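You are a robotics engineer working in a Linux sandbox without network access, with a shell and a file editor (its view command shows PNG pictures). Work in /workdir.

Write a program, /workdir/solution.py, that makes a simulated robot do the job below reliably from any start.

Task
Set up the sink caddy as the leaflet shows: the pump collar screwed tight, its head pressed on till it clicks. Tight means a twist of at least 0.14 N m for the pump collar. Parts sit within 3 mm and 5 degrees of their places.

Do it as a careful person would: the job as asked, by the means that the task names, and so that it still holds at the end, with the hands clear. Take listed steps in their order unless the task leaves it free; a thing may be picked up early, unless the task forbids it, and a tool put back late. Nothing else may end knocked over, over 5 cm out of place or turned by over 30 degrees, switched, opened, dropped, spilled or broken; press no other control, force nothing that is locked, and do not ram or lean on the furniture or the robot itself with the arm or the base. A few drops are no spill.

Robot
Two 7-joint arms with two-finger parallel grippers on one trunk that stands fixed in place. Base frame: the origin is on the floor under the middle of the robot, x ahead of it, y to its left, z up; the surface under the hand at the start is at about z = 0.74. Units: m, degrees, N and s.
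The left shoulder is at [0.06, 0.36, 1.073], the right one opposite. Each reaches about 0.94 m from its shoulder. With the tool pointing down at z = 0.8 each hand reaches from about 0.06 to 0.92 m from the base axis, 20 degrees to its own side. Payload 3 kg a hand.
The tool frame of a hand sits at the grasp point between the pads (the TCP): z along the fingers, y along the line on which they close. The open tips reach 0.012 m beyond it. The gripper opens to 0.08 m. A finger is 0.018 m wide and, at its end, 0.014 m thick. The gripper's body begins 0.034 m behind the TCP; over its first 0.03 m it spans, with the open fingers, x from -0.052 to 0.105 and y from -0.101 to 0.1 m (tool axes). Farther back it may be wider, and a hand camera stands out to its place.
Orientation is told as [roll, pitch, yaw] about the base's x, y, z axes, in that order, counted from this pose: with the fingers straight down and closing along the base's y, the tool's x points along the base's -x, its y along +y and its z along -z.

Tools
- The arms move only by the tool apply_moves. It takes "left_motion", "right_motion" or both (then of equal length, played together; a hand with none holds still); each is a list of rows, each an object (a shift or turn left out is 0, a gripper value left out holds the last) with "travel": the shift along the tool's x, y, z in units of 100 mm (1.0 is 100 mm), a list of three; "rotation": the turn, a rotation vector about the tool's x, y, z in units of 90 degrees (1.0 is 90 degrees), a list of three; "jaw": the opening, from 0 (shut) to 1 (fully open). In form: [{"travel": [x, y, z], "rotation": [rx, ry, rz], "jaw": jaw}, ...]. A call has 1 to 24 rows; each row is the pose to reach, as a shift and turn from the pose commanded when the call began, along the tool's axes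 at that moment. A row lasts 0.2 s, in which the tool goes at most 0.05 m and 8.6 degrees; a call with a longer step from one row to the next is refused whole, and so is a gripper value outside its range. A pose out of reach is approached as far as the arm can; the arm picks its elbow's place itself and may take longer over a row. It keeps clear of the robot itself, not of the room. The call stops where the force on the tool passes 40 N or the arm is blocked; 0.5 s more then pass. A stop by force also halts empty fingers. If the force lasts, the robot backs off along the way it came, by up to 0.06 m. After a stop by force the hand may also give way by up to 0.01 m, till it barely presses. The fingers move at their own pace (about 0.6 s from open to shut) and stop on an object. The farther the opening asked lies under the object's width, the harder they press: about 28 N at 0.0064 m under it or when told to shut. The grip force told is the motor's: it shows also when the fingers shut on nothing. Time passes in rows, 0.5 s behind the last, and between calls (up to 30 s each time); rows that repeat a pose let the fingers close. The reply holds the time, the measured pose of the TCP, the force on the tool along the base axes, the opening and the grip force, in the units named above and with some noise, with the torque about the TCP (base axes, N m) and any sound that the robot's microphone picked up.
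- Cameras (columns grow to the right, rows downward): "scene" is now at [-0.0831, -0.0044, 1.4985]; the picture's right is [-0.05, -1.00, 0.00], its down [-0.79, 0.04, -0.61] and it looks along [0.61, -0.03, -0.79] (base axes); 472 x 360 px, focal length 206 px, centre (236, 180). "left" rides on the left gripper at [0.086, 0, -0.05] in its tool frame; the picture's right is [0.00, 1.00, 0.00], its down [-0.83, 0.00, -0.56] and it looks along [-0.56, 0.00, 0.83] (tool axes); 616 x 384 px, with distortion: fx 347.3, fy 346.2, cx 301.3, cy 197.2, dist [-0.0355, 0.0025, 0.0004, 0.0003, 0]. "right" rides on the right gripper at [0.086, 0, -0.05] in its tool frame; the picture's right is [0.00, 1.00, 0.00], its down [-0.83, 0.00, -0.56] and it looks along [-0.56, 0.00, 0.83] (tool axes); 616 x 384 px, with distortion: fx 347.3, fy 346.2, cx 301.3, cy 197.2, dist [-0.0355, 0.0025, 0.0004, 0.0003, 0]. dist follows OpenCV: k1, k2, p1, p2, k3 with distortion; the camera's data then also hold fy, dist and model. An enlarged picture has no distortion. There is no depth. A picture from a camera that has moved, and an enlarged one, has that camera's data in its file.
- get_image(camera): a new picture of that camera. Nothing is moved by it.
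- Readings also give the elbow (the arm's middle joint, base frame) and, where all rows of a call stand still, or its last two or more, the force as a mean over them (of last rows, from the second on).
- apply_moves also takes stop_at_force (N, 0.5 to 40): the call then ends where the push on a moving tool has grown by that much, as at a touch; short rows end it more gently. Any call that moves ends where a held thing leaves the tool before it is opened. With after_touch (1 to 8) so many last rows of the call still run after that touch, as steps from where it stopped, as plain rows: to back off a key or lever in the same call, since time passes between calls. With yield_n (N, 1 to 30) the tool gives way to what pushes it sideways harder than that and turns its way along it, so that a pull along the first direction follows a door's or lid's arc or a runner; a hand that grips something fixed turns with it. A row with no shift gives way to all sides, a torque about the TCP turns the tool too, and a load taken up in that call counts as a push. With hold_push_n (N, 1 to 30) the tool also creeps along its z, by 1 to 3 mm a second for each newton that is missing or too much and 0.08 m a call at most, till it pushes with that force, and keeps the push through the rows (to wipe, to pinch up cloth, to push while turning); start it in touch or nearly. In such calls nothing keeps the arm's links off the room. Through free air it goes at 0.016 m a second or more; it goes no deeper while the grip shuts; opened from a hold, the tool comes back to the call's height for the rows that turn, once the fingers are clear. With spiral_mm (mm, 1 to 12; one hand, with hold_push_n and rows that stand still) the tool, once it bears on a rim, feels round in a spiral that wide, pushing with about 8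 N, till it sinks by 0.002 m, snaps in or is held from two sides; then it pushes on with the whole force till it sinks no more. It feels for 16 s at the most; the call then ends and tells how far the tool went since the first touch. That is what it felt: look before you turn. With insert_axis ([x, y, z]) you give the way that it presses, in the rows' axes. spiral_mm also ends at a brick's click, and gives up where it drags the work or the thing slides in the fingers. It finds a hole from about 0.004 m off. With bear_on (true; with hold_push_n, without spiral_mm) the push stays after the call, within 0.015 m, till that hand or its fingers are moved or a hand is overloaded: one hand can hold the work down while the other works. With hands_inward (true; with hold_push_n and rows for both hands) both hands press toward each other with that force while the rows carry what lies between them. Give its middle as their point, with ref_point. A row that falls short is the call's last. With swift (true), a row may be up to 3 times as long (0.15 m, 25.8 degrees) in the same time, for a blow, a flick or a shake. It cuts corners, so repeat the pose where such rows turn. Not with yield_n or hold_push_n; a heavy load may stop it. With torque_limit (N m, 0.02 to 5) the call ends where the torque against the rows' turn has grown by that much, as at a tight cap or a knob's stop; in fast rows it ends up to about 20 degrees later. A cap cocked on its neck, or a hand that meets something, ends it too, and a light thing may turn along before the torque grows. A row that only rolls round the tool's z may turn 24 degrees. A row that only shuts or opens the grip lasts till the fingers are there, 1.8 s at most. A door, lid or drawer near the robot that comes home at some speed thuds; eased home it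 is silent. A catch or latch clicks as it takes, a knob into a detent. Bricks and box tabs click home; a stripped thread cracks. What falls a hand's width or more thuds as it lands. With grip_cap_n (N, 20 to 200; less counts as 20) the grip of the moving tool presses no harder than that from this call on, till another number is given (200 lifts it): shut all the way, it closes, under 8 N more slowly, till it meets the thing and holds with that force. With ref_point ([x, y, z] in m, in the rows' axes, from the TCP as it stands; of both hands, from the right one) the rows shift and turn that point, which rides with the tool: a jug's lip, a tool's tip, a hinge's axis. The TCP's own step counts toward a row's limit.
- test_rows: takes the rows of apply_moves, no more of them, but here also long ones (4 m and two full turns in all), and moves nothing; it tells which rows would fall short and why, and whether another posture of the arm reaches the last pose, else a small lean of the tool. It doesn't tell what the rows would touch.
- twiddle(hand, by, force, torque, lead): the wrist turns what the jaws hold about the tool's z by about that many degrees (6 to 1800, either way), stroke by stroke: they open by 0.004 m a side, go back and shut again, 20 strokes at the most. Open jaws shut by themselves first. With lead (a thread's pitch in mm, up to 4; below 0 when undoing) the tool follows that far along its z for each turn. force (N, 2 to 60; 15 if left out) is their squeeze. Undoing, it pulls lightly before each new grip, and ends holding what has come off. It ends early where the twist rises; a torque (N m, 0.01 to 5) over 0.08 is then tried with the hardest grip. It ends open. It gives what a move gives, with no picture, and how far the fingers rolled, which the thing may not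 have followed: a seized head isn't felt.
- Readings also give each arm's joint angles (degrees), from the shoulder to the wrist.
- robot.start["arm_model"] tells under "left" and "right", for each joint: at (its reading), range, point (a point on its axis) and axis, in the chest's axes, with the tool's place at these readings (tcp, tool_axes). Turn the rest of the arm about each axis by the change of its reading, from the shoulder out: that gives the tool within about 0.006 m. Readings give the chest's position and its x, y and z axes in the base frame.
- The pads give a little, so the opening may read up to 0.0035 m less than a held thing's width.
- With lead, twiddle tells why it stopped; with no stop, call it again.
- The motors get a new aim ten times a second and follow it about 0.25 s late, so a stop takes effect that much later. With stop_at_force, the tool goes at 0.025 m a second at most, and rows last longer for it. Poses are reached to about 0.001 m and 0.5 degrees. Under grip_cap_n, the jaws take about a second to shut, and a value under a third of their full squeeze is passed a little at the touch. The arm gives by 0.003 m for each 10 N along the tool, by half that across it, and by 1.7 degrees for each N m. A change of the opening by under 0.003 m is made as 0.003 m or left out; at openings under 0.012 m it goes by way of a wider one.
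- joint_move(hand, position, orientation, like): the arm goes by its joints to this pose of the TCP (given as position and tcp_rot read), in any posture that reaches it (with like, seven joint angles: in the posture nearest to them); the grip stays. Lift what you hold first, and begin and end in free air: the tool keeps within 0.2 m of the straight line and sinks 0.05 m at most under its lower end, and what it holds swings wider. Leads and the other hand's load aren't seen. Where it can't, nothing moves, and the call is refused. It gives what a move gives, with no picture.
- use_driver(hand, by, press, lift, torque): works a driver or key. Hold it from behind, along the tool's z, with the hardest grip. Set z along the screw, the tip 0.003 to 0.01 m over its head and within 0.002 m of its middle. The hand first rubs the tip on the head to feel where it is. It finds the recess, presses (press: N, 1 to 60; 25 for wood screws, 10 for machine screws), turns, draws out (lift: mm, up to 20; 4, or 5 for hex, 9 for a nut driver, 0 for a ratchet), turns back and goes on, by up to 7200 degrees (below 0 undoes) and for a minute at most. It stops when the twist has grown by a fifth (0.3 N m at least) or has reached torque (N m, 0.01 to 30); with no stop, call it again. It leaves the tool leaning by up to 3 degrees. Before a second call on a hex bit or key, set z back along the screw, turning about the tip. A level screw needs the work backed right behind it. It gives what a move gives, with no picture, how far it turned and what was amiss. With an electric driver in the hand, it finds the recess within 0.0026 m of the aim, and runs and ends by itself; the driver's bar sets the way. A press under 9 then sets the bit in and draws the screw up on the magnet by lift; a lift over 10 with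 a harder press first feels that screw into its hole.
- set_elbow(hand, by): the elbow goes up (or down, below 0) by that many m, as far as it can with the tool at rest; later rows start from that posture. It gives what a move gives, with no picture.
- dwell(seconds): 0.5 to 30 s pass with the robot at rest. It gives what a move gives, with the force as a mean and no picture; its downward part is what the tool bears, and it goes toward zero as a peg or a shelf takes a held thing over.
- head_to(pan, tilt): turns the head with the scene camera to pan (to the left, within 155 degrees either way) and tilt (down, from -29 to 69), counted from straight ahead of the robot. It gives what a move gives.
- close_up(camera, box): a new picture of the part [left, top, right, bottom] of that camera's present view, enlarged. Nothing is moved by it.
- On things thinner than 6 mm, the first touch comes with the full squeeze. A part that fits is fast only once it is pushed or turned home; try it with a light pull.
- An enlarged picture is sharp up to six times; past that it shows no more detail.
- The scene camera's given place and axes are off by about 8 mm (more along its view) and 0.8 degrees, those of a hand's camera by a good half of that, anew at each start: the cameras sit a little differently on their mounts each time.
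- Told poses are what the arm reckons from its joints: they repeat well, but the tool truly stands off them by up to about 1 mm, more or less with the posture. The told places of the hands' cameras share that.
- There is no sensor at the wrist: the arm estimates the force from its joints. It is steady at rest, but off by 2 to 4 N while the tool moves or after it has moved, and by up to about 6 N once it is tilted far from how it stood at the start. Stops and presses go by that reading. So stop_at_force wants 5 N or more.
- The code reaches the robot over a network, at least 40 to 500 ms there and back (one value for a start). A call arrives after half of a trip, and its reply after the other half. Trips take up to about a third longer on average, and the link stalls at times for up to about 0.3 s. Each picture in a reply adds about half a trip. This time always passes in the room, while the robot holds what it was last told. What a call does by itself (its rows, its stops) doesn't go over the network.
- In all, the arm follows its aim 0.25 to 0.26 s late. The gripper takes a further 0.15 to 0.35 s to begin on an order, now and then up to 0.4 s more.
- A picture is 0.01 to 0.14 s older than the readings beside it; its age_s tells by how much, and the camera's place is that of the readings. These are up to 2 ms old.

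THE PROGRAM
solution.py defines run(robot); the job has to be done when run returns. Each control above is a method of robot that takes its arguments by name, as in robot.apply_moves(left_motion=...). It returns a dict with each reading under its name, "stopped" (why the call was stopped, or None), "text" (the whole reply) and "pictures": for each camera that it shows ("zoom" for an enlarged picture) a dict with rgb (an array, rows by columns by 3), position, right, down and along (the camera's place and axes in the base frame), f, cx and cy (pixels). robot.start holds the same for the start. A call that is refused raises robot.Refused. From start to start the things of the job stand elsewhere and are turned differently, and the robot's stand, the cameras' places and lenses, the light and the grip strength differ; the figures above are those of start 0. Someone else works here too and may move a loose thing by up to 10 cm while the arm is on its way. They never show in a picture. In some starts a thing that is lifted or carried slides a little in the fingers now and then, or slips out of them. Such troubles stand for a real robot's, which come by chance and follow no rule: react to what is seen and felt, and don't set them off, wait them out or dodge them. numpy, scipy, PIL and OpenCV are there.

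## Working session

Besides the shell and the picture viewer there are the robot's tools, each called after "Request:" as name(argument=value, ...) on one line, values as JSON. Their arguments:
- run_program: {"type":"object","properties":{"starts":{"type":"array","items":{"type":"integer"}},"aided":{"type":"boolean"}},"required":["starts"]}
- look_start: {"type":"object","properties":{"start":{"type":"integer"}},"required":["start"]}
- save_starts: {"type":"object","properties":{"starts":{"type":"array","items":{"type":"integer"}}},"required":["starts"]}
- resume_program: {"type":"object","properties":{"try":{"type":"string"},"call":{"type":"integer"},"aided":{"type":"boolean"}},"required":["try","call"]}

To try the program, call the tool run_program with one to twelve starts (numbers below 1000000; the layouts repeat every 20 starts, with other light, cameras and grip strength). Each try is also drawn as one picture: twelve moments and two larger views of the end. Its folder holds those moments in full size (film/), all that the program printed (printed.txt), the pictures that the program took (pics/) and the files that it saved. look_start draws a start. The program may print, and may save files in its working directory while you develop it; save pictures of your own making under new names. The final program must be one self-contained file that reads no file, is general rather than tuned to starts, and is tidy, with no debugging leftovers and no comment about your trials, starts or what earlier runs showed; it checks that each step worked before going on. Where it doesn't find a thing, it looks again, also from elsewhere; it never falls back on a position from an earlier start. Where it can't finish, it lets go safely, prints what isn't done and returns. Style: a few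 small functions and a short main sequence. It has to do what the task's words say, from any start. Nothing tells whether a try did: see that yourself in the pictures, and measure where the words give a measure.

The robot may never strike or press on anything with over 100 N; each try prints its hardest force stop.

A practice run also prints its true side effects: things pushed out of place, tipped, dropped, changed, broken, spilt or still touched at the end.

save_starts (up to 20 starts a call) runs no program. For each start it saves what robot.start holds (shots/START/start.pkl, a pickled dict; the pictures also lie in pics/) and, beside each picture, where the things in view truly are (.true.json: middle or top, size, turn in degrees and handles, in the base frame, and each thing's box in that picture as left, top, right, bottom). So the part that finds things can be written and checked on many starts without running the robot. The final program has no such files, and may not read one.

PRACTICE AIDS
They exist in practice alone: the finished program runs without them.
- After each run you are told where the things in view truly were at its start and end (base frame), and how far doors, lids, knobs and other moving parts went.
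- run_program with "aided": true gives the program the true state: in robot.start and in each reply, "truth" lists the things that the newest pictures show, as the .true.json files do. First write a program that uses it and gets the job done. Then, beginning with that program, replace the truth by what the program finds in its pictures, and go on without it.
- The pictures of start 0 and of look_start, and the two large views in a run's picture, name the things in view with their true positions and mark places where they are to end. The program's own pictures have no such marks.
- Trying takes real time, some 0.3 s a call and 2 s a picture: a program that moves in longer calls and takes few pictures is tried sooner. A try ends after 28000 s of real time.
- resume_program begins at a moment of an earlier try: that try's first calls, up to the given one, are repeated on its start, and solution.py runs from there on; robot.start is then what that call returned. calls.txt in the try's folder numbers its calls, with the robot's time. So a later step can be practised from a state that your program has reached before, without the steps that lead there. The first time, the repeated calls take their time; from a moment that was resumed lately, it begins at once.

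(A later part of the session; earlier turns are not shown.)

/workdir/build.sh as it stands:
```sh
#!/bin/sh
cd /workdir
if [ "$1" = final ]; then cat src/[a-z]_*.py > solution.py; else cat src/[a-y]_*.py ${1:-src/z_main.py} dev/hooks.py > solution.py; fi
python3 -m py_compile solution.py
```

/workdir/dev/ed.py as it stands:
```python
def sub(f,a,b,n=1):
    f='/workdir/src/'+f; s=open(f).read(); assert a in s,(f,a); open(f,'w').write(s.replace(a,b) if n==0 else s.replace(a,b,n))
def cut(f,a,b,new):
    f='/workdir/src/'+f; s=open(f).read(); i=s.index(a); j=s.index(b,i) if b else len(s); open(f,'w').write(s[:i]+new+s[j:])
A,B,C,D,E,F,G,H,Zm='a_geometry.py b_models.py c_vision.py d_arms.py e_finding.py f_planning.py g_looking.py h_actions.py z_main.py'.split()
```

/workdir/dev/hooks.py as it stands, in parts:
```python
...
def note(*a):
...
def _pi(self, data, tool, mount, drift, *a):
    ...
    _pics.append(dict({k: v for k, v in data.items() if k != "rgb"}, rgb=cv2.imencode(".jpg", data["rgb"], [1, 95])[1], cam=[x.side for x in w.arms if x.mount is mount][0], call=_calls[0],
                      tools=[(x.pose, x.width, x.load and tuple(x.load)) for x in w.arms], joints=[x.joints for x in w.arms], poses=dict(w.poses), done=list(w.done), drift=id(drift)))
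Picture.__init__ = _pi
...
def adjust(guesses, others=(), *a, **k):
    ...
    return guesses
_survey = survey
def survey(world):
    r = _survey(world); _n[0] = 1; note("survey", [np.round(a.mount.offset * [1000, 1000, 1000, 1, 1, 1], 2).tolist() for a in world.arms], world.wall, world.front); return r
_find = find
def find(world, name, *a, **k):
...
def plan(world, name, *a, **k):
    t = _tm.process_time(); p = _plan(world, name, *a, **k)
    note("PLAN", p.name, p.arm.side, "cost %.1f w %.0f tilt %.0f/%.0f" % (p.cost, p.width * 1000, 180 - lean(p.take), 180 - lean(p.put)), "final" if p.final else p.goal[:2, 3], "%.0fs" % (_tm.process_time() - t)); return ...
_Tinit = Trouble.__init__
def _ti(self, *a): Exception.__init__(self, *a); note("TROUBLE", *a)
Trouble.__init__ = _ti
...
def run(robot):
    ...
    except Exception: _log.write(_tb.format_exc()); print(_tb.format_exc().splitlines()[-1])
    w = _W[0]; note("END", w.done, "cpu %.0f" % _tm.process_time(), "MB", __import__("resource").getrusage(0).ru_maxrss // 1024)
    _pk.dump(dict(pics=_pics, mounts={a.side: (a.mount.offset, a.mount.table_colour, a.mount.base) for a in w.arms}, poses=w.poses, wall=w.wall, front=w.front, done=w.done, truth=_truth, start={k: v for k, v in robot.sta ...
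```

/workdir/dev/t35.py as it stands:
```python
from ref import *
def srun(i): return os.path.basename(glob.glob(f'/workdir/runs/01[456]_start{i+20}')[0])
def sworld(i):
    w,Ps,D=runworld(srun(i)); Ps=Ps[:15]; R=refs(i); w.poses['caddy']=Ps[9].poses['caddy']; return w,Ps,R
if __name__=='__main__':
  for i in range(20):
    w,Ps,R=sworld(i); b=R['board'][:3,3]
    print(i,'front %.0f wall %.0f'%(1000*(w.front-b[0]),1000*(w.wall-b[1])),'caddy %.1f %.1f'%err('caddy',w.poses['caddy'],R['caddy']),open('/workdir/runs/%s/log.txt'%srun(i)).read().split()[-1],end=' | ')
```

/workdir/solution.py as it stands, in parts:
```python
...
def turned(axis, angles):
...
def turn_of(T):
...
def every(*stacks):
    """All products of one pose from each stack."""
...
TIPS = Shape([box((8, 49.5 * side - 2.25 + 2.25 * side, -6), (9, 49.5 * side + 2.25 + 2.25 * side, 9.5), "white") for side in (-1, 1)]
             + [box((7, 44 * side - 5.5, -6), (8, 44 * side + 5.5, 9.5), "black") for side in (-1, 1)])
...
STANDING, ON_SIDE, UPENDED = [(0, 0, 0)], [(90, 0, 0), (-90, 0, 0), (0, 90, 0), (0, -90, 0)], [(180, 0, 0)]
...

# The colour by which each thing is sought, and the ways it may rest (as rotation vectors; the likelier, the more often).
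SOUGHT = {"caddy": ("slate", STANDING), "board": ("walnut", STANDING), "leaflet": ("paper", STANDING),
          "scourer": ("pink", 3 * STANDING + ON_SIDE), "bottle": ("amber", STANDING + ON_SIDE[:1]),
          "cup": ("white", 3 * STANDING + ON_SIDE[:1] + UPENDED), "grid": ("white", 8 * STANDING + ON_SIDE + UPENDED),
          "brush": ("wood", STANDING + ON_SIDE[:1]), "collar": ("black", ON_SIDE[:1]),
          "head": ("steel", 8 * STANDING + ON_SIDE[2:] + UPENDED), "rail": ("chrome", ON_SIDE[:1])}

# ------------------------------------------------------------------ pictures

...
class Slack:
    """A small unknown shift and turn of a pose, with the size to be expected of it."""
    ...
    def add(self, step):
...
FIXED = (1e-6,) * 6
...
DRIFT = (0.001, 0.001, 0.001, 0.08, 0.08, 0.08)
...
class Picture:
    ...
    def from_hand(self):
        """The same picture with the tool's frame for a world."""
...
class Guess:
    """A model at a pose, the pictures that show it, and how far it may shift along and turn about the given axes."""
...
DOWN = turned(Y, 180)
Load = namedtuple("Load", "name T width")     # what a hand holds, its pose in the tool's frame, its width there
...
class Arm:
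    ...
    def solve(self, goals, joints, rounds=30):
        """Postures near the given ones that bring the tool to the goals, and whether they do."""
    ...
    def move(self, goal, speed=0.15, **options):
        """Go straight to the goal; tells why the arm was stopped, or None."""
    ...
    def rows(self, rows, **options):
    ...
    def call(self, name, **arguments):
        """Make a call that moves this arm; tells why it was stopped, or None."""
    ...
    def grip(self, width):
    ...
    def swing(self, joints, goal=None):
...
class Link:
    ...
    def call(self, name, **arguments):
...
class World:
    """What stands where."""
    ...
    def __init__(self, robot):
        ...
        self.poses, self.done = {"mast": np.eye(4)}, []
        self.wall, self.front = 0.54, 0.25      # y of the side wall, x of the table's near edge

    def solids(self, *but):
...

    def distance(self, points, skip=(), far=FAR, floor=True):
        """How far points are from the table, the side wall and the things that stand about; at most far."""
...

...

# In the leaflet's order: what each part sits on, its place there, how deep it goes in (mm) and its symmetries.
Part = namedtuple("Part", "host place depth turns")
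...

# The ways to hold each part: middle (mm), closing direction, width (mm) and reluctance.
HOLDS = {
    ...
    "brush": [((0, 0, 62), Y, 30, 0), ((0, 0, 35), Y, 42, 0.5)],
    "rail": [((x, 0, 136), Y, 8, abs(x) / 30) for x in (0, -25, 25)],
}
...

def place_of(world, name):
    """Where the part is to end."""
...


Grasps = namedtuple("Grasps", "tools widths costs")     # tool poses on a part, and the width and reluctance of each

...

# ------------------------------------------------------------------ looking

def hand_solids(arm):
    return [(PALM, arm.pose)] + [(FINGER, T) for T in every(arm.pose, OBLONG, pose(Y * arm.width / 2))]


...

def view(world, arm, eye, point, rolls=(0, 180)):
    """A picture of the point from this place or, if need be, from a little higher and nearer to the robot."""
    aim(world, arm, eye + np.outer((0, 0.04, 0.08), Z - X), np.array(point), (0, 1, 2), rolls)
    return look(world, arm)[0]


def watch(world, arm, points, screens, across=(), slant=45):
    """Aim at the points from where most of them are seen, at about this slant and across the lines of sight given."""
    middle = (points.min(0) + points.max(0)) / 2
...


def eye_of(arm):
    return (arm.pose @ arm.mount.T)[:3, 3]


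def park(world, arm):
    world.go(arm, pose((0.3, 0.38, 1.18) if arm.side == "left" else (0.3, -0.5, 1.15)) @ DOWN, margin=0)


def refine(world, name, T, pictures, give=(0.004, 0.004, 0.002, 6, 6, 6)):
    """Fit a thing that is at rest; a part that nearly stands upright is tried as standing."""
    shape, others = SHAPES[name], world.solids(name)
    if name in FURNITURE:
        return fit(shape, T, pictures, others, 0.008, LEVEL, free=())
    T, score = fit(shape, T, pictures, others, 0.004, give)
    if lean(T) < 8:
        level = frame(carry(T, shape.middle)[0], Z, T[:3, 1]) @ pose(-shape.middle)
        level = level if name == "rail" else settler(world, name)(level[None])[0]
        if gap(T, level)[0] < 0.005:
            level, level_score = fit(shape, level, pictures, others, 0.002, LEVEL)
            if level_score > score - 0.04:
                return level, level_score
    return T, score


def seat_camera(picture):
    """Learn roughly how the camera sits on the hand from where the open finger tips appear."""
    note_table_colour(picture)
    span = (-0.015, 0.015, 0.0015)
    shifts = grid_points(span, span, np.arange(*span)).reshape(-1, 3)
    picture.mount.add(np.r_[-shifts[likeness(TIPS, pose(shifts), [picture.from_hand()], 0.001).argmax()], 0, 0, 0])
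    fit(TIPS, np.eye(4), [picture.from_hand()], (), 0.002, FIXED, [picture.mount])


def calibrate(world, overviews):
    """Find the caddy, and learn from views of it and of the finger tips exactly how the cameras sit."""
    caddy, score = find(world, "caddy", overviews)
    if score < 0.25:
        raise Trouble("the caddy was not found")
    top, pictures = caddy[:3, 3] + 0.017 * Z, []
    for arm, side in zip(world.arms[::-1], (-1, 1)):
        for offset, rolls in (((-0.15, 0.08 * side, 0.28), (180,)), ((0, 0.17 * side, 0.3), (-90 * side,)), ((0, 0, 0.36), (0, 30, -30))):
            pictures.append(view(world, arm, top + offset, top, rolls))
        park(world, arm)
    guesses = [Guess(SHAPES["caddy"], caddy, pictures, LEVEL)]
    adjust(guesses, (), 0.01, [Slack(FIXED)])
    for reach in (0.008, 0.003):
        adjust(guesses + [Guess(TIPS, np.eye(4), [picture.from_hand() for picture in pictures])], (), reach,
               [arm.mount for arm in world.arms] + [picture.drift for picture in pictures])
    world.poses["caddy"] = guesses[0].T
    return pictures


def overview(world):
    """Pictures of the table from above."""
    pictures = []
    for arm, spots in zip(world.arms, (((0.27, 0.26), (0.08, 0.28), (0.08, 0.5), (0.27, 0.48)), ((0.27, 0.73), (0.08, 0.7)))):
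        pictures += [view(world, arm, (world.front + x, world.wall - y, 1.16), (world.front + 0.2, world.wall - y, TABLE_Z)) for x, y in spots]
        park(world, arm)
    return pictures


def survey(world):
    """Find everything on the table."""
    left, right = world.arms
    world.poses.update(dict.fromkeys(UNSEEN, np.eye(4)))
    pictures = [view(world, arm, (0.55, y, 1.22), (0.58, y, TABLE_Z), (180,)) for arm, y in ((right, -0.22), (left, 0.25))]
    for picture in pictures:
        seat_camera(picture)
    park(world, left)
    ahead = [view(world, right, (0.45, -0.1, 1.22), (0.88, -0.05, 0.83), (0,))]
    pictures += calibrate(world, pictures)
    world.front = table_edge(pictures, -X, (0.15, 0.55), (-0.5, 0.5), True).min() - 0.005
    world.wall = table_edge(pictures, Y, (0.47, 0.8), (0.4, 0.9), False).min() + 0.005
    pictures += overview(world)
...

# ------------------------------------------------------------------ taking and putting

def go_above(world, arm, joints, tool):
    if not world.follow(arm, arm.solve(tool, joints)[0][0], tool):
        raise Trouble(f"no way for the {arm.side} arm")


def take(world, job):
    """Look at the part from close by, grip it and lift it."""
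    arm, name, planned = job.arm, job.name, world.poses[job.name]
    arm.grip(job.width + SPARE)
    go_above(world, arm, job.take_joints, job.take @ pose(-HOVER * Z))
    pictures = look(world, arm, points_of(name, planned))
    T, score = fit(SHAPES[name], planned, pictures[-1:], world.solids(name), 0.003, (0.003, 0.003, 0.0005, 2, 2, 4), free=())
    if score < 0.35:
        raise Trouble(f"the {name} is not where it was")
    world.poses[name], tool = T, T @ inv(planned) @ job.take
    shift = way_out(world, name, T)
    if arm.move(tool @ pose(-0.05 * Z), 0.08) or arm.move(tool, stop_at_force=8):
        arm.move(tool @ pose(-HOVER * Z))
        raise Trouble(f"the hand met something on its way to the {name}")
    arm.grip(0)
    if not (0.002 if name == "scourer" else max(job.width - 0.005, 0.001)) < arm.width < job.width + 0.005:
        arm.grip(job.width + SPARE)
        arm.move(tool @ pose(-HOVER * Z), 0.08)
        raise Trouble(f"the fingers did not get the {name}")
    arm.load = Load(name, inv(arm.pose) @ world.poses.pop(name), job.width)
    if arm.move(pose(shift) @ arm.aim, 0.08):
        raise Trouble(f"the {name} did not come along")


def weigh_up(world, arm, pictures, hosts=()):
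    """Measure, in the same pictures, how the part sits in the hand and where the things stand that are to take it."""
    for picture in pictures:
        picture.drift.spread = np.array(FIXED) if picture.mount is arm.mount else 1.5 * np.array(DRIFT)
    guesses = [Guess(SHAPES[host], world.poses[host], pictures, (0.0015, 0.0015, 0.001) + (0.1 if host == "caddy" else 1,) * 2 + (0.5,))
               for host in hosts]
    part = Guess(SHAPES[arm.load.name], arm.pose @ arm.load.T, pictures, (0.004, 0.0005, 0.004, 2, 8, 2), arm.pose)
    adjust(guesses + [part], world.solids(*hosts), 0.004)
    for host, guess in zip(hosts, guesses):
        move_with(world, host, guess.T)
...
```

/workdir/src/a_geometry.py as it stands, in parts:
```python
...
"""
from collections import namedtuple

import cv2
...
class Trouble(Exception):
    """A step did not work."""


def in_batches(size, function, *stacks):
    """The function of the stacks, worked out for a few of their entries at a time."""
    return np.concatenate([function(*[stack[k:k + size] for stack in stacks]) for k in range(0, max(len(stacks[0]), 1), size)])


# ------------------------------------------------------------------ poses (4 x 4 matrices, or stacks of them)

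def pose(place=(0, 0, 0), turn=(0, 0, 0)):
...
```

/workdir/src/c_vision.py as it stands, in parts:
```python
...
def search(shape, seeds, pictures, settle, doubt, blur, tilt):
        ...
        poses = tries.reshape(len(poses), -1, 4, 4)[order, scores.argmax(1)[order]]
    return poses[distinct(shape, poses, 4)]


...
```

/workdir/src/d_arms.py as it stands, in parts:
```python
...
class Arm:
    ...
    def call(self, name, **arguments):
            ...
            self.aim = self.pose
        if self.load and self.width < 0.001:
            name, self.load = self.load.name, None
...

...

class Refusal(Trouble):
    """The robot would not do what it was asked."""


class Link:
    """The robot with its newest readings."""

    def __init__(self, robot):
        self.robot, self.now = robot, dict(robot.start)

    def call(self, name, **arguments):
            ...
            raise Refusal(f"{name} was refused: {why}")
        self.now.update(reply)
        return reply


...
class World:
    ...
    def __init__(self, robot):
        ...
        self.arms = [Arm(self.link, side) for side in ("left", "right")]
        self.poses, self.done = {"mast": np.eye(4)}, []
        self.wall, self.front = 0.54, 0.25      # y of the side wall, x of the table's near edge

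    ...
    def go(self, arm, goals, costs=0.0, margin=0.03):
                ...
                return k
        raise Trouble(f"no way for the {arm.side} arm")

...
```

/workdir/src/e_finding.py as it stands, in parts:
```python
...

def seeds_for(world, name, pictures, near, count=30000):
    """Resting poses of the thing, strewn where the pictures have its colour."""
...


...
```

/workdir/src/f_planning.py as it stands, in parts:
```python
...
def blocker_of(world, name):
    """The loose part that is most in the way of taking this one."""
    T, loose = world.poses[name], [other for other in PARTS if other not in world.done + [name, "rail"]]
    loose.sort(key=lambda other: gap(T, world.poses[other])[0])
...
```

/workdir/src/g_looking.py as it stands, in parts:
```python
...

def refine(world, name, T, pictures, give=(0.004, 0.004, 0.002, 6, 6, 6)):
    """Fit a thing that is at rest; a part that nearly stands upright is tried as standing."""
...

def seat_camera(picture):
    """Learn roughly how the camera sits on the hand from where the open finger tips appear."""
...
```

```bash
cd /workdir/dev && python3 - <<'EOF'
from ed import *
sub(A,'''from collections import namedtuple
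''','''from collections import Counter, namedtuple
from contextlib import suppress
''')
sub(A,'''    """A step did not work."""
''','''    """A step did not work."""


class NoWay(Trouble):
    """An arm cannot get where it is wanted."""


class Refusal(Trouble):
    """The robot would not do what it was asked."""
''')
cut(D,'class Refusal(Trouble):','class Link:','')
sub(D,'''    """The robot with its newest readings."""

    def __init__(self, robot):
        self.robot, self.now = robot, dict(robot.start)
''','''    """The robot with its newest readings and all that it has heard."""

    def __init__(self, robot):
        self.robot, self.now, self.heard = robot, dict(robot.start), ""
''')
sub(D,'''        self.now.update(reply)
''','''        self.now.update(reply)
        self.heard += f" {reply.get('heard', '')}"
''')
sub(D,'''        if self.load and self.width < 0.001:''','''        if self.load and (self.width < 0.001 or "left the tool" in str(stopped)):''')
sub(D,'''        self.poses, self.done = {"mast": np.eye(4)}, []
''','''        self.poses, self.placed, self.fastened = {"mast": np.eye(4)}, [], []
''')
sub(D,'raise Trouble(f"no way for the {arm.side} arm")','raise NoWay(f"no way for the {arm.side} arm")')
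sub(F,'world.done','world.placed',0)
cut(G,'def refine(','def seat_camera','')
cut(E,'def seeds_for',None,'''def seeds_for(world, name, pictures, count=30000):
    """Resting poses of the thing, strewn where the pictures have its colour."""
    shape, (colour, rests) = SHAPES[name], SOUGHT[name]
    step = max(0.005, shape.radius / 15)
    spots = grid_points((world.front, 1.1, step), (-0.8, world.wall, step), TABLE_Z + np.array([0.018, 0.03, 0.045, 0.065, 0.09]))
    spots = spots[remoteness(name, spots[:, :, 0]) < 0.25]
    weights = colour_share(colour, spots, pictures) * (world.distance(spots, UNSEEN + (name,), 0.004) > 0.003)
    weights = (weights.max(1) + 0.02).astype(float) ** 5 * np.exp(-20 * remoteness(name, spots[:, 0]))
    spots = spots[RANDOM.choice(len(spots), count, p=weights / weights.sum()), 0] + RANDOM.uniform(-0.5, 0.5, (count, 3)) * step
    skin = shape.skin()
    marks = RANDOM.choice(skin[np.isclose(skin[:, 3:9], COLOURS[colour]).all(1), :3], count)
    return pose(spots, np.outer(RANDOM.uniform(0, 360, count), Z)) @ pose(turn=rests)[RANDOM.integers(len(rests), size=count)] @ pose(-marks)


def remoteness(name, points):
    """How far points lie outside the arms' working area or, for the leaflet, the ground behind it."""
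    return np.maximum(norm(points[..., :2] - ((0.85, 0) if name == "leaflet" else (0.55, 0.1)), axis=-1) - 0.38, 0)


def refine(world, name, T, pictures):
    """Fit a thing that is at rest; a part that nearly stands upright is tried as standing."""
    shape, others = SHAPES[name], world.solids(name)
    if name in FURNITURE:
        return fit(shape, T, pictures, others, 0.008, LEVEL, free=())
    T, score = fit(shape, T, pictures, others, 0.004, (0.004, 0.004, 0.002, 6, 6, 6))
    if lean(T) < 8:
        level = frame(carry(T, shape.middle)[0], Z, T[:3, 1]) @ pose(-shape.middle)
        level = level if name == "rail" else settler(world, name)(level[None])[0]
        if gap(T, level)[0] < 0.005:
            level, level_score = fit(shape, level, pictures, others, 0.002, LEVEL)
            if level_score > score - 0.04:
                return level, level_score
    return T, score


def find(world, name, pictures, guesses=()):
    """The likeliest pose of the thing, among the guesses and all others, and how well its outline fits the pictures."""
    shape, settle, large = SHAPES[name], settler(world, name), name in FURNITURE
    core = shape.skin()[:30, :3]
    for picture in pictures:
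        picture.cover(world.solids(name))

    def doubt(poses):
        points = carry(poses, core)
        overlap = np.maximum(-world.distance(points, UNSEEN + (name,), 0.001) - 0.002, 0).mean(1)
        overhang, tipped = np.maximum(world.front - points[..., 0].mean(1), 0), lean(poses) * (name in ("cup", "grid", "head"))
        return 200 * (overlap + overhang) + tipped / 1500 + 1.5 * remoteness(name, points.mean(1))

    found = search(shape, in_batches(1000, settle, seeds_for(world, name, pictures)), pictures, settle, doubt,
                   blur=max(0.004, shape.radius / 15), tilt=not large)
    poses, scores = map(np.array, zip(*[refine(world, name, T, pictures) for T in [*found, *guesses]]))
    best = (0.7 * scores + likeness(shape, poses, pictures, 0.003 if large else 0.001) - doubt(poses)).argmax()
    for picture in pictures:
        picture.cover(())
    return poses[best], scores[best]
''')
sub(C,'return poses[distinct(shape, poses, 4)]','return poses[distinct(shape, poses, 3)]')
EOF
cat > t36.py <<'EOF'
from t35 import *
for i in eval(sys.argv[1]):
    w,Ps,R=sworld(i); t=time.time(); ahead=[Ps[2]]; pictures=Ps[:2]+Ps[3:]; txt=[]
    w.poses.update(dict.fromkeys(UNSEEN, np.eye(4))); C=w.poses.pop('caddy'); fr,wa=w.front,w.wall; w.front,w.wall=0.25,0.54
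    T,s=find(w,'caddy',Ps[:2]); txt.append('cad %.2f %.1f/%.1f'%(s,*err('caddy',T,C))); w.poses['caddy']=C; w.front,w.wall=fr,wa
    for name, views in (("board", pictures), ("leaflet", pictures[:2] + 3 * ahead)):
        T,s=find(w, name, views); w.poses[name]=T; e=err(name,T,R[name]); txt.append('%s %.2f %.1f/%.1f'%(name[:3],s,*e))
    for name in ("rail", "scourer", "bottle", "cup", "grid", "brush", "collar", "head"):
        T, s = find(w, name, pictures, [w.poses["board"] @ pose((-0.08, 0.07, 0.012))]*(name=='rail')); w.poses[name]=T
        e=err(name,T,R[name]) if name in R else (-1,-1); txt.append('%s %.2f %.1f/%.0f%s'%(name[:3],s,*e,' <<<' if e[0]>3 or e[1]>8 else ''))
    print(i,'|'.join(txt),'%.0fs'%(time.time()-t),flush=True)
EOF
export OPENBLAS_NUM_THREADS=1; (python3 t36.py "range(0,20,2)" > /tmp/o1.txt 2>&1 &) ; (python3 t36.py "range(1,20,2)" > /tmp/o2.txt 2>&1 &); sleep 120; cat /tmp/o1.txt /tmp/o2.txt
```

```text
0 cad 0.59 0.8/0.1|boa 0.48 0.6/0.1|lea 0.68 5.8/0.4|rai 0.49 0.8/1|sco 0.56 0.2/1|bot 0.58 0.9/1|cup 0.69 0.2/0|gri 0.63 0.5/0|bru 0.53 0.8/1|col 0.49 0.9/1|hea 0.38 1.8/11 <<< 89s
1 cad 0.49 1.6/0.3|boa 0.48 0.8/0.1|lea 0.44 1.7/0.0|rai 0.54 1.1/0|sco 0.61 1.5/0|bot 0.68 1.6/1|cup 0.67 0.6/0|gri 0.67 1.5/0|bru 0.49 0.7/0|col 0.45 1.2/0|hea 0.39 1.7/2 91s
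```

```bash
cd /workdir/dev && python3 - <<'EOF'
from ed import *
sub(D,'''        self.wall, self.front = 0.54, 0.25      # y of the side wall, x of the table's near edge
''','''        self.unsure = set(SOUGHT)               # the things that have to be looked for
        self.wall, self.front = 0.54, 0.25      # y of the side wall, x of the table's near edge
''')
sub(D,'''    def distance(self, points, skip=(), far=FAR, floor=True):''','''    def note(self, name, T):
        """Note a thing's pose, and take along what has been put in or on it."""
        for part in self.placed:
            if PARTS[part].host == name:
                self.note(part, T @ inv(self.poses[name]) @ self.poses[part])
        self.poses[name] = T

    def distance(self, points, skip=(), far=FAR, floor=True):''')
cut(B,'# The colour by which',None,'''# The colour by which each thing is sought, and the ways it may rest (as rotation vectors; the likelier, the more often).
SOUGHT = {"caddy": ("slate", STANDING), "board": ("walnut", STANDING), "leaflet": ("paper", STANDING),
          "rail": ("chrome", ON_SIDE[:1]), "scourer": ("pink", 3 * STANDING + ON_SIDE), "bottle": ("amber", STANDING + ON_SIDE[:1]),
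          "cup": ("white", 3 * STANDING + ON_SIDE[:1] + UPENDED), "grid": ("white", 8 * STANDING + ON_SIDE + UPENDED),
          "brush": ("wood", STANDING + ON_SIDE[:1]), "collar": ("black", ON_SIDE[:1]),
          "head": ("steel", 8 * STANDING + ON_SIDE[2:] + UPENDED)}
RAIL_STAND = pose((-0.08, 0.07, 0.012))      # where the board holds the rail
''')
cut(F,'# In the leaflet','# The ways to hold','''# In the leaflet's order: what each part sits on, its place there, how deep it goes in, how much of that only
# when it is fastened (all in mm), and its symmetries.
Part = namedtuple("Part", "host place depth draw turns")
PARTS = {"bottle": Part("caddy", (-80, -11, 14), 20, 0, SQUARE),
         "collar": Part("bottle", (0, 0, 87.3), 77, 5.7, ROUND),
         "head": Part("collar", (0, 0, 30), 8, 3, PLAIN),
         "grid": Part("caddy", (0, -11, 14), 20, 0, OBLONG),
         "scourer": Part("caddy", (0, -11, 19), 37, 0, np.array([np.eye(4), pose((0, 0, 0.09), (180, 0, 0))])),
         "cup": Part("caddy", (80, -11, 14), 20, 0, ROUND),
         "brush": Part("caddy", (80, -11, 19), 33, 0, ROUND),
         "rail": Part("caddy", (0, 50, 14), 20, 0, OBLONG)}

''')
sub(F,'''# In the leaflet's order: what each part sits on, its place there, how deep it goes in, how much of that only
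# when it is fastened (all in mm), and its symmetries.''','''# In the leaflet's order: what each part sits on, its place there, how deep it is put in and how much deeper it goes
# when it is fastened (all in mm), and its symmetries.''')
sub(F,'''for x in (0, -25, 25)],''','''for x in (0, -25, 25)] + [((90, 0, 104), X, 8, 4)],''')
cut(F,'def place_of','Grasps = namedtuple','''def place_of(world, name, fastened=False):
    """Where the part is to be put, or to end once it is fastened."""
    part = PARTS[name]
    place = (part.place + Z * part.draw * (not fastened)) / 1000
    return frame(carry(world.poses[part.host], place)[0], Z, world.poses["caddy"][:3, 1])


def nearest(name, T, goal):
    """The pose, of all that the part's symmetries make equal to the goal, that is least turned from T."""
    if PARTS[name].turns is ROUND:
        return frame(goal[:3, 3], goal[:3, 2], T[:3, 1])
    goals = every(goal, PARTS[name].turns)
    return goals[gap(T, goals)[1].argmin()]


def is_home(world, name, T, fastened=False, leeway=1.0):
    """Whether the part at T is well within 3 mm and 5 degrees of its place; one yet to be fastened has more play."""
    goal, middle = nearest(name, T, place_of(world, name, fastened)), pose(SHAPES[name].middle)
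    distance, angle = gap(T @ middle, goal @ middle)
    play = 0 if fastened else PARTS[name].draw
    return distance < leeway * 0.002 + play * 0.0006 and angle < leeway * 3.2 + 4 * (name == "collar" and not fastened)


''')
cut(G,'def view(','def watch(','''def view(world, arm, eye, point, rolls=(0, 180)):
    """A picture of the point from about this place or, if need be, from a little higher and nearer to the robot."""
    eyes = eye + RANDOM.uniform(-0.015, 0.015, 3) * (X + Y) + np.outer((0, 0.04, 0.08), Z - X)
    aim(world, arm, eyes, np.array(point), (0, 1, 2), rolls)
    return look(world, arm)[0]


''')
cut(G,'def eye_of','def seat_camera','''def eye_of(arm):
    return (arm.pose @ arm.mount.T)[:3, 3]


def side_views(world, arm, name, points, clusters, count, seen_from=(), slant=25):
    """Pictures of these points of a part from so many sides, as far as the arm can get there."""
    pictures, eyes = [], list(seen_from)
    for _ in range(count):
        with suppress(NoWay):
            watch(world, arm, points, world.solids(name), eyes, slant)
            pictures += look(world, arm, *clusters)
            eyes.append(eye_of(arm))
    return pictures


def park(world, *arms):
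    """Take those of the arms that hold nothing out of the way."""
    for arm in arms:
        goal = pose((0.3, 0.38, 1.18) if arm.side == "left" else (0.3, -0.5, 1.15)) @ DOWN
        if not arm.load and gap(arm.pose, goal)[0] > 0.01:
            world.go(arm, goal, margin=0)


def looker(world, y):
    """The arm on this side of the table, or the other one if its hand is full; the one not chosen makes room."""
    arm = min(world.arms, key=lambda arm: (bool(arm.load), (arm.side == "left") != (y > 0)))
    park(world, world.other(arm))
    return arm


''')
cut(G,'def calibrate',None,'''def calibrate(world, overviews):
    """Find the caddy, and learn from views of it and of the finger tips exactly how the cameras sit."""
    caddy, score = find(world, "caddy", overviews)
    if score < 0.15:
        raise Trouble("the caddy was not found")
    top, pictures = caddy[:3, 3] + 0.017 * Z, []
    for side in (-1, 1):
        arm = looker(world, side)
        for offset, rolls in (((-0.15, 0.08 * side, 0.28), (180,)), ((0, 0.17 * side, 0.3), (-90 * side,)), ((0, 0, 0.36), (0, 30, -30))):
            with suppress(NoWay):
                pictures.append(view(world, arm, top + offset, top, rolls))
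    guess = Guess(SHAPES["caddy"], caddy, pictures, LEVEL)
    adjust([guess], (), 0.01, [Slack(FIXED)])
    for reach in (0.008, 0.003):
        adjust([guess, Guess(TIPS, np.eye(4), [picture.from_hand() for picture in pictures])], (), reach,
               [arm.mount for arm in world.arms] + [picture.drift for picture in pictures])
    if guess.score < SEEN or len(pictures) < 5:
        raise Trouble("the caddy could not be measured")
    world.note("caddy", guess.T)
    world.unsure.remove("caddy")
    return pictures


def first_look(world):
    """Set up the cameras and find the caddy, the table's near edge and the wall beside it."""
    pictures = [view(world, arm, (0.55, y, 1.22), (0.58, y, TABLE_Z), (180,)) for arm, y in zip(world.arms[::-1], (-0.22, 0.25))]
    for picture in pictures:
        seat_camera(picture)
    pictures += calibrate(world, pictures)
    world.front = table_edge(pictures, -X, (0.15, 0.55), (-0.5, 0.5), True).min() - 0.005
    world.wall = table_edge(pictures, Y, (0.47, 0.8), (0.4, 0.9), False).min() + 0.005
    return pictures


def overview(world):
    """Pictures of the table from above, and one of the leaflet from the front."""
    views = [((world.front + x, world.wall - y, 1.16), (world.front + 0.2, world.wall - y, TABLE_Z))
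             for x, y in ((0.27, 0.26), (0.08, 0.28), (0.08, 0.5), (0.27, 0.48), (0.27, 0.73), (0.08, 0.7))]
    pictures = []
    for eye, point in views + [((0.45, -0.1, 1.22), (0.88, -0.05, 0.83))]:
        with suppress(NoWay):
            pictures.append(view(world, looker(world, eye[1] - world.wall + 0.6), eye, point))
    return pictures


def make_sure(world, name, pictures=()):
    """Measure a loose part from close by; if it is not there, search those pictures and the given ones for it."""
    for _ in range(3):
        T = world.poses[name]
        points = points_of(name, T)
        close = side_views(world, looker(world, T[1, 3] + 0.05), name, points, [points], 2, slant=60)
        T, score = refine(world, name, T, close) if close else (T, 0)
        if score > SEEN:
            world.poses[name] = T
            return world.unsure.discard(name)
        pictures = [*pictures, *close]
        if pictures:
            world.poses[name] = find(world, name, pictures)[0]
    raise Trouble(f"the {name} was not found")


def take_stock(world):
    """Look over the table, and find whatever is not yet known or no longer where it was."""
    park(world, *world.arms)
    world.poses.update(dict.fromkeys(UNSEEN, np.eye(4)))
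    pictures = (first_look(world) if "caddy" not in world.poses else []) + overview(world)
    world.unsure -= {*world.placed, *[arm.load.name for arm in world.arms if arm.load]}
    for name, T in world.poses.items():
        if name in SOUGHT and name not in world.placed:
            fitted, score = refine(world, name, T, pictures)
            if score < 0.3 or gap(T, fitted)[0] > 0.004:
                world.unsure.add(name)
    sought = [name for name in SOUGHT if name in world.unsure]
    before = {name: world.poses.pop(name) for name in sought if name in PARTS and name in world.poses}
    for name in sought:
        T, score = find(world, name, pictures, likely_poses(world, name) + ([before[name]] if name in before else []))
        if name in FURNITURE and score < 0.25:
            raise Trouble(f"the {name} was not found")
        world.note(name, T)
    world.unsure -= set(FURNITURE)
    for name in sorted(world.unsure, key=lambda name: world.poses[name][1, 3]):
        make_sure(world, name, pictures)
    for name in UNSEEN:
        del world.poses[name]
    park(world, *world.arms)


def likely_poses(world, name):
    """Where a part may be without resting on anything flat: at its place or, for the rail, in its stand."""
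    at_place = [place_of(world, name)] if name in PARTS and PARTS[name].host in ["caddy"] + world.placed else []
    return at_place + ([world.poses["board"] @ RAIL_STAND] if name == "rail" else [])
''')
sub(G,'''# ------------------------------------------------------------------ looking
''','''# ------------------------------------------------------------------ looking

SEEN = 0.35     # the share of a thing's outline that has to lie on edges for it to count as seen

''')
open('/workdir/src/'+H,'w').write('''

# ------------------------------------------------------------------ taking and putting

def go_above(world, arm, joints, tool):
    if not world.follow(arm, arm.solve(tool, joints)[0][0], tool):
        raise NoWay(f"no way for the {arm.side} arm")


def spot(world, arm, name):
    """Measure the part from the hand that hovers over it."""
    pictures = look(world, arm, points_of(name, world.poses[name]))
    T, score = fit(SHAPES[name], world.poses[name], pictures[-1:], world.solids(name), 0.003, (0.003, 0.003, 0.0005, 2, 2, 4), free=())
    if score < 0.3:
        raise Trouble(f"the {name} is not where it was")
    return T


def reach_in(arm, tool, name):
    """Go along the fingers to the tool pose, gently at the end."""
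    if arm.move(tool @ pose(-0.05 * Z), 0.08) or arm.move(tool, stop_at_force=8):
        arm.move(tool @ pose(-HOVER * Z), 0.08)
        raise Trouble(f"the hand met something on its way to the {name}")


def draw_back(arm, width):
    """Open the fingers from a part this wide and take them clear of it."""
    arm.grip(width + SPARE)
    arm.move(arm.aim @ pose(-HOVER * Z), 0.08)


def take(world, job):
    """Look at the part from close by, grip it and lift it."""
    arm, name, hold = job.arm, job.name, job.take
    arm.grip(job.width + SPARE)
    go_above(world, arm, hold.joints, hold.tool @ pose(-HOVER * Z))
    world.poses[name] = spot(world, arm, name)
    reach_in(arm, world.poses[name] @ inv(hold.T) @ hold.tool, name)
    arm.grip(0)
    if not (0.002 if name == "scourer" else max(job.width - 0.005, 0.001)) < arm.width < job.width + 0.005:
        draw_back(arm, max(job.width, arm.width))
        raise Trouble(f"the fingers did not get the {name}")
    arm.load = Load(name, inv(arm.pose) @ world.poses.pop(name), job.width)
    if arm.move(pose(hold.shift) @ arm.aim, 0.08):
        raise Trouble(f"the {name} did not come along")


def slid(arm, pictures):
    """The likeliest pose of what the hand holds, if it has slid or turned between the pads."""
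    x, z, angle = grid_points((-0.02, 0.02, 0.002), (-0.012, 0.026, 0.002), np.arange(-45, 46, 3)).reshape(-1, 3).T
    poses = arm.pose @ pose(np.outer(x, X) + np.outer(z, Z), np.outer(angle, Y)) @ arm.load.T
    return poses[in_batches(4000, lambda some: likeness(SHAPES[arm.load.name], some, pictures, 0.002, 48), poses).argmax()]


def weigh_up(world, arm, pictures, hosts=()):
    """Measure, in the same pictures, how the part sits in the hand and where the things stand that are to take it."""
    def fitted(T):
        guesses = [Guess(SHAPES[host], world.poses[host], pictures, (0.0015, 0.0015, 0.001) + (0.1 if host == "caddy" else 1,) * 2 + (0.5,))
                   for host in hosts]
        part = Guess(SHAPES[arm.load.name], T, pictures, (0.004, 0.0005, 0.004, 2, 8, 2), arm.pose)
        return adjust(guesses + [part], world.solids(*hosts), 0.004)

    for picture in pictures:
        picture.drift.spread = np.array(FIXED) if picture.mount is arm.mount else 1.5 * np.array(DRIFT)
    guesses = fitted(arm.pose @ arm.load.T)
    if guesses[-1].score < 0.45:
        guesses = max(guesses, fitted(slid(arm, pictures)), key=lambda guesses: guesses[-1].score)
    arm.load = arm.load._replace(T=inv(arm.pose) @ guesses[-1].T)
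    for host, guess in zip(hosts, guesses):
        if guess.score < 0.25:
            raise Trouble(f"the {host} is not where it was")
        world.note(host, guess.T)


def tool_for(arm, goal):
    """The tool pose that brings what the hand holds to the goal with the least turning."""
    return nearest(arm.load.name, arm.pose @ arm.load.T, goal) @ inv(arm.load.T)


def lower(arm, tool):
    """Go down to the tool pose and a little past it, till something bears; tells how far above it the hand stopped."""
    top = arm.aim[2, 3] - tool[2, 3]
    for height, speed in ((max(top - 0.007, 0.006), 0.008), (0.006, 0.02), (-0.004, 0.008)):
        if height < arm.aim[2, 3] - tool[2, 3] - 0.001 and arm.move(pose(height * Z) @ tool, speed, stop_at_force=6):
            break
    return arm.pose[2, 3] - tool[2, 3]


def let_go(world, arm):
    (name, held, width), arm.load = arm.load, None
    world.poses[name] = arm.pose @ held
    draw_back(arm, width)


def set_down(world, job):
    """Put the part on the table, from where it can be taken in another way."""
    arm, name = job.arm, job.name
    go_above(world, arm, job.put.joints, pose(0.025 * Z) @ job.put.tool)
    weigh_up(world, arm, look(world, arm, points_of(name, arm.pose @ arm.load.T)))
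    tool = tool_for(arm, job.put.T)
    if not has_room(world, arm, tool):
        tool = pose(Z * (TABLE_Z - points_of(name, arm.pose @ arm.load.T)[:, 2].min())) @ arm.aim
    arm.move(pose(0.01 * Z) @ tool, 0.05)
    lower(arm, tool)
    let_go(world, arm)
    make_sure(world, name)


def has_room(world, arm, tool):
    """Whether the arm can bring its hand to this pose near the present one, and open it there."""
    joints, reached = arm.solve(tool, arm.joints)
    return reached[0] and world.room_for_arm(arm, joints)[0] > 0.005 and clearance(world, tool[None], arm.load.width, 0 * Z, (), 0)[0] > 0


def hosts_of(name):
    return list(dict.fromkeys(["caddy", PARTS[name].host]))


def line_up(world, arm, height, views):
    """Measure from so many sides, bring the part to this height over its place and tell the tool's pose at the place."""
    name = arm.load.name
    skin = SHAPES[name].skin()[:, :3]
    foot = skin[skin[:, 2] < SHAPES[name].low[2] + 0.012][:60]
    ends = [carry(pose(np.outer((height - 0.008, height), Z)) @ place_of(world, name), end).reshape(-1, 3)
            for end in ([foot[foot[:, 0] < 0], foot[foot[:, 0] > 0]] if name == "rail" else [foot])]
    whole = points_of(name, arm.pose @ arm.load.T)
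    clusters = ends if name == "rail" else [np.vstack([whole, *ends])]
    pictures = look(world, arm, *clusters)
    pictures += side_views(world, world.other(arm), name, np.vstack([whole[:25], *ends]), clusters, views, [eye_of(arm)])
    weigh_up(world, arm, pictures, hosts_of(name))
    tool = tool_for(arm, place_of(world, name))
    if not has_room(world, arm, tool):
        raise Trouble(f"the {name} sits badly in the hand")
    goal = pose(height * Z) @ tool
    arm.swing(arm.solve(goal, arm.joints)[0][0], goal) or arm.move(goal, 0.04)
    return tool


def seat(world, arm, tool):
    """Lower the part into its place, feeling for it if it fits snugly; tells whether it is seen to be in."""
    name = arm.load.name
    if lower(arm, tool) > 0.004 and name in ("bottle", "grid", "cup"):
        arm.rows([{}, {}], hold_push_n=10, spiral_mm=4, insert_axis=list(-arm.pose[2, :3]))
    points = points_of(name, arm.pose @ arm.load.T)
    weigh_up(world, arm, look(world, arm, points) + look(world, world.other(arm), points), hosts_of(name))
    return is_home(world, name, arm.pose @ arm.load.T, leeway=1.5)


def check(world, arm, name, fastened=False):
    """Measure the part that the hand has just left against what it sits on; tells whether it is at its place."""
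    points, hosts = points_of(name, world.poses[name]), hosts_of(name)
    pictures = look(world, arm, points) + side_views(world, world.other(arm), name, points, [points], 2, [eye_of(arm)])
    fits = [adjust([Guess(SHAPES[name], T, pictures, (0.003,) * 3 + (4,) * 3)] + [Guess(SHAPES[host], world.poses[host], pictures) for host in hosts],
                   world.solids(name, *hosts), 0.004)[0] for T in (world.poses[name], place_of(world, name, fastened))]
    part = max(fits, key=lambda guess: guess.score)
    world.poses[name] = part.T
    return part.score > 0.3 and is_home(world, name, part.T, fastened)


def insert(world, job):
    """Put the part into its place and let go of it."""
    arm, name, height = job.arm, job.name, PARTS[job.name].depth / 1000 + 0.004
    go_above(world, arm, job.put.joints, pose(job.put.shift + 0.01 * Z) @ job.put.tool)
    line_up(world, arm, height, 1)
    for _ in range(4):
        tool = line_up(world, arm, height, 2)
        if seat(world, arm, tool):
            break
        arm.move(pose((tool[2, 3] + height - arm.aim[2, 3]) * Z) @ arm.aim, 0.03)
    else:
        raise Trouble(f"the {name} would not go in")
    let_go(world, arm)
    if not check(world, arm, name):
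        raise Trouble(f"the {name} does not sit right")
    world.placed.append(name)


# ------------------------------------------------------------------ fastening the pump

def hover_over(world, name, height, opening):
    """Bring a hand over the part, fingers down; tells the arm and its tool pose at this height on the part's axis."""
    tools = every(frame(carry(world.poses[name], height * Z)[0], -Z, Y), turned(Z, np.arange(0, 360, 30)))
    arm = min(world.arms, key=lambda arm: world.postures(arm, tools)[1].min())
    arm.grip(opening)
    tool = tools[world.go(arm, tools @ pose(-HOVER * Z), margin=0.015)]
    tool[:3, 3] = carry(spot(world, arm, name), height * Z)[0]
    return arm, tool


def screw(world):
    """Turn the collar down on the bottle till the twist is well over the one asked for."""
    arm, tool = hover_over(world, "collar", 0.011, 0.033 + SPARE)
    reach_in(arm, tool, "collar")
    tight = any("rose to the torque" in str(arm.call("twiddle", hand=arm.side, by=720, force=20, torque=0.2, lead=3)) for _ in range(3))
    world.poses["collar"] = pose((arm.pose[2, 3] - tool[2, 3]) * Z) @ world.poses["collar"]
    draw_back(arm, 0.033)
    if not (check(world, arm, "collar", True) and tight):
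        raise Trouble("the collar is not tight")


def press(world):
    """Push the head down with the shut fingers, harder each time, till it clicks."""
    arm, tool = hover_over(world, "head", 0.022 + 0.012, 0)
    reach_in(arm, pose(0.004 * Z) @ tool, "head")
    for force, speed in ((28, 0.006), (39, 0.008), (39, 0.02)):
        if "snap" not in world.link.heard:
            arm.move(pose(-0.024 * Z) @ tool, speed, stop_at_force=force)
            arm.move(pose(0.004 * Z) @ tool, 0.03)
    arm.move(tool @ pose(-HOVER * Z), 0.08)
    if not (check(world, arm, "head", True) and "snap" in world.link.heard):
        raise Trouble("the head is not pressed on")


FASTENINGS = {"collar": screw, "head": press}
''')
open('/workdir/src/'+Zm,'w').write('''

# ------------------------------------------------------------------ the job

def unfinished(world):
    return [name for name in PARTS if name not in world.placed or name in FASTENINGS and name not in world.fastened]


def advance(world, name, setbacks):
    """Make the next move toward having this part in its place, and fast."""
    if name in world.placed:
        FASTENINGS[name](world)
        world.fastened.append(name)
    else:
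        job = plan(world, name, direct=setbacks % 3 < 2 or name == "rail")
        world.unsure.add(job.name)
        if not job.arm.load:
            take(world, job)
        (insert if job.final else set_down)(world, job)
        world.unsure.discard(job.name)
    park(world, *sorted(world.arms, key=lambda arm: -arm.pose[2, 3]))


def back_off(world):
    """Take the hands, with what they hold, clear of everything."""
    for arm in world.arms:
        for _ in range(5):
            with suppress(Trouble):
                if world.room_for(arm, arm.joints)[0] < 0.02:
                    arm.move(pose(0.02 * (Z if arm.load else -arm.aim[:3, 2])) @ arm.aim, 0.06)


def run(robot):
    world, setbacks, informed = World(robot), Counter(), False
    for _ in range(40):
        name = unfinished(world)[0]
        try:
            if not informed:
                take_stock(world)
                informed = True
            advance(world, name, setbacks[name])
        except Trouble as trouble:
            print(trouble)
            setbacks[name], informed = setbacks[name] + 1, False
            back_off(world)
        if not unfinished(world) or setbacks[name] > 2:
            break
    print("not done:", unfinished(world))
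''')
EOF
python3 - <<'EOF'
s=open('/workdir/dev/hooks.py').read()
s=s.replace('done=list(w.done)','done=list(w.placed)').replace('note("END", w.done,','note("END", w.placed, w.fastened,').replace('done=w.done','done=w.placed')
i=s.index('_survey = survey'); j=s.index('_find = find')
s=s[:i]+'''_first = first_look
def first_look(world):
    r = _first(world); note("first", [np.round(a.mount.offset * [1000, 1000, 1000, 1, 1, 1], 2).tolist() for a in world.arms], world.wall, world.front); return r
_stock = take_stock
def take_stock(world):
    note("STOCK", sorted(world.unsure)); _stock(world); note("STOCK done")
_sure = make_sure
def make_sure(world, name, *a):
    _n[0] = 1; note("SURE", name); _sure(world, name, *a)
_home = is_home
def is_home(world, name, T, fastened=False, leeway=1.0):
    r = _home(world, name, T, fastened, leeway); g = nearest(name, T, place_of(world, name, fastened)); m = pose(SHAPES[name].middle); d = inv(g @ m) @ T @ m
    note("HOME" if leeway == 1 else "home", name, r, np.round(1000 * d[:3, 3], 1), np.round(turn_of(d), 1)); return r
_lower = lower
def lower(arm, tool):
    r = _lower(arm, tool); note("short", arm.load.name, round(1000 * r, 1)); return r
'''+s[j:]
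s=s.replace('''"cost %.1f w %.0f tilt %.0f/%.0f" % (p.cost, p.width * 1000, 180 - lean(p.take), 180 - lean(p.put)), "final" if p.final else p.goal[:2, 3]''','''"w %.0f tilt %.0f/%.0f" % (p.width * 1000, 180 - lean(p.take.tool), 180 - lean(p.put.tool)), "final" if p.final else p.put.T[:2, 3]''')
s=s.replace('''def _ti(self, *a): Exception.__init__(self, *a); note("TROUBLE", *a)''','''def _ti(self, *a): Exception.__init__(self, *a); note("noway" if isinstance(self, NoWay) else "TROUBLE", *a)''')
open('/workdir/dev/hooks.py','w').write(s)
EOF
sed -i 's/w\.done/w.placed/g' t14.py; cd ..; ./build.sh; python3 -m pyflakes solution.py 2>/dev/null | head; cat /tmp/o1.txt /tmp/o2.txt
```

```text
0 cad 0.59 0.8/0.1|boa 0.48 0.6/0.1|lea 0.68 5.8/0.4|rai 0.49 0.8/1|sco 0.56 0.2/1|bot 0.58 0.9/1|cup 0.69 0.2/0|gri 0.63 0.5/0|bru 0.53 0.8/1|col 0.49 0.9/1|hea 0.38 1.8/11 <<< 89s
2 cad 0.64 0.8/0.0|boa 0.57 0.8/0.1|lea 0.64 6.9/0.1|rai 0.46 0.9/1|sco 0.50 1.1/0|bot 0.62 1.2/0|cup 0.62 1.4/0|gri 0.59 0.5/1|bru 0.47 0.9/0|col 0.45 1.4/3|hea 0.42 0.8/1 90s
1 cad 0.49 1.6/0.3|boa 0.48 0.8/0.1|lea 0.44 1.7/0.0|rai 0.54 1.1/0|sco 0.61 1.5/0|bot 0.68 1.6/1|cup 0.67 0.6/0|gri 0.67 1.5/0|bru 0.49 0.7/0|col 0.45 1.2/0|hea 0.39 1.7/2 91s
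3 cad 0.63 0.5/0.1|boa 0.59 0.8/0.1|lea 0.54 2.2/0.4|rai 0.52 0.9/0|sco 0.57 0.5/0|bot 0.63 0.6/1|cup 0.75 0.8/0|gri 0.61 1.1/1|bru 0.48 0.7/0|col 0.58 1.2/1|hea 0.44 0.5/2 88s
```

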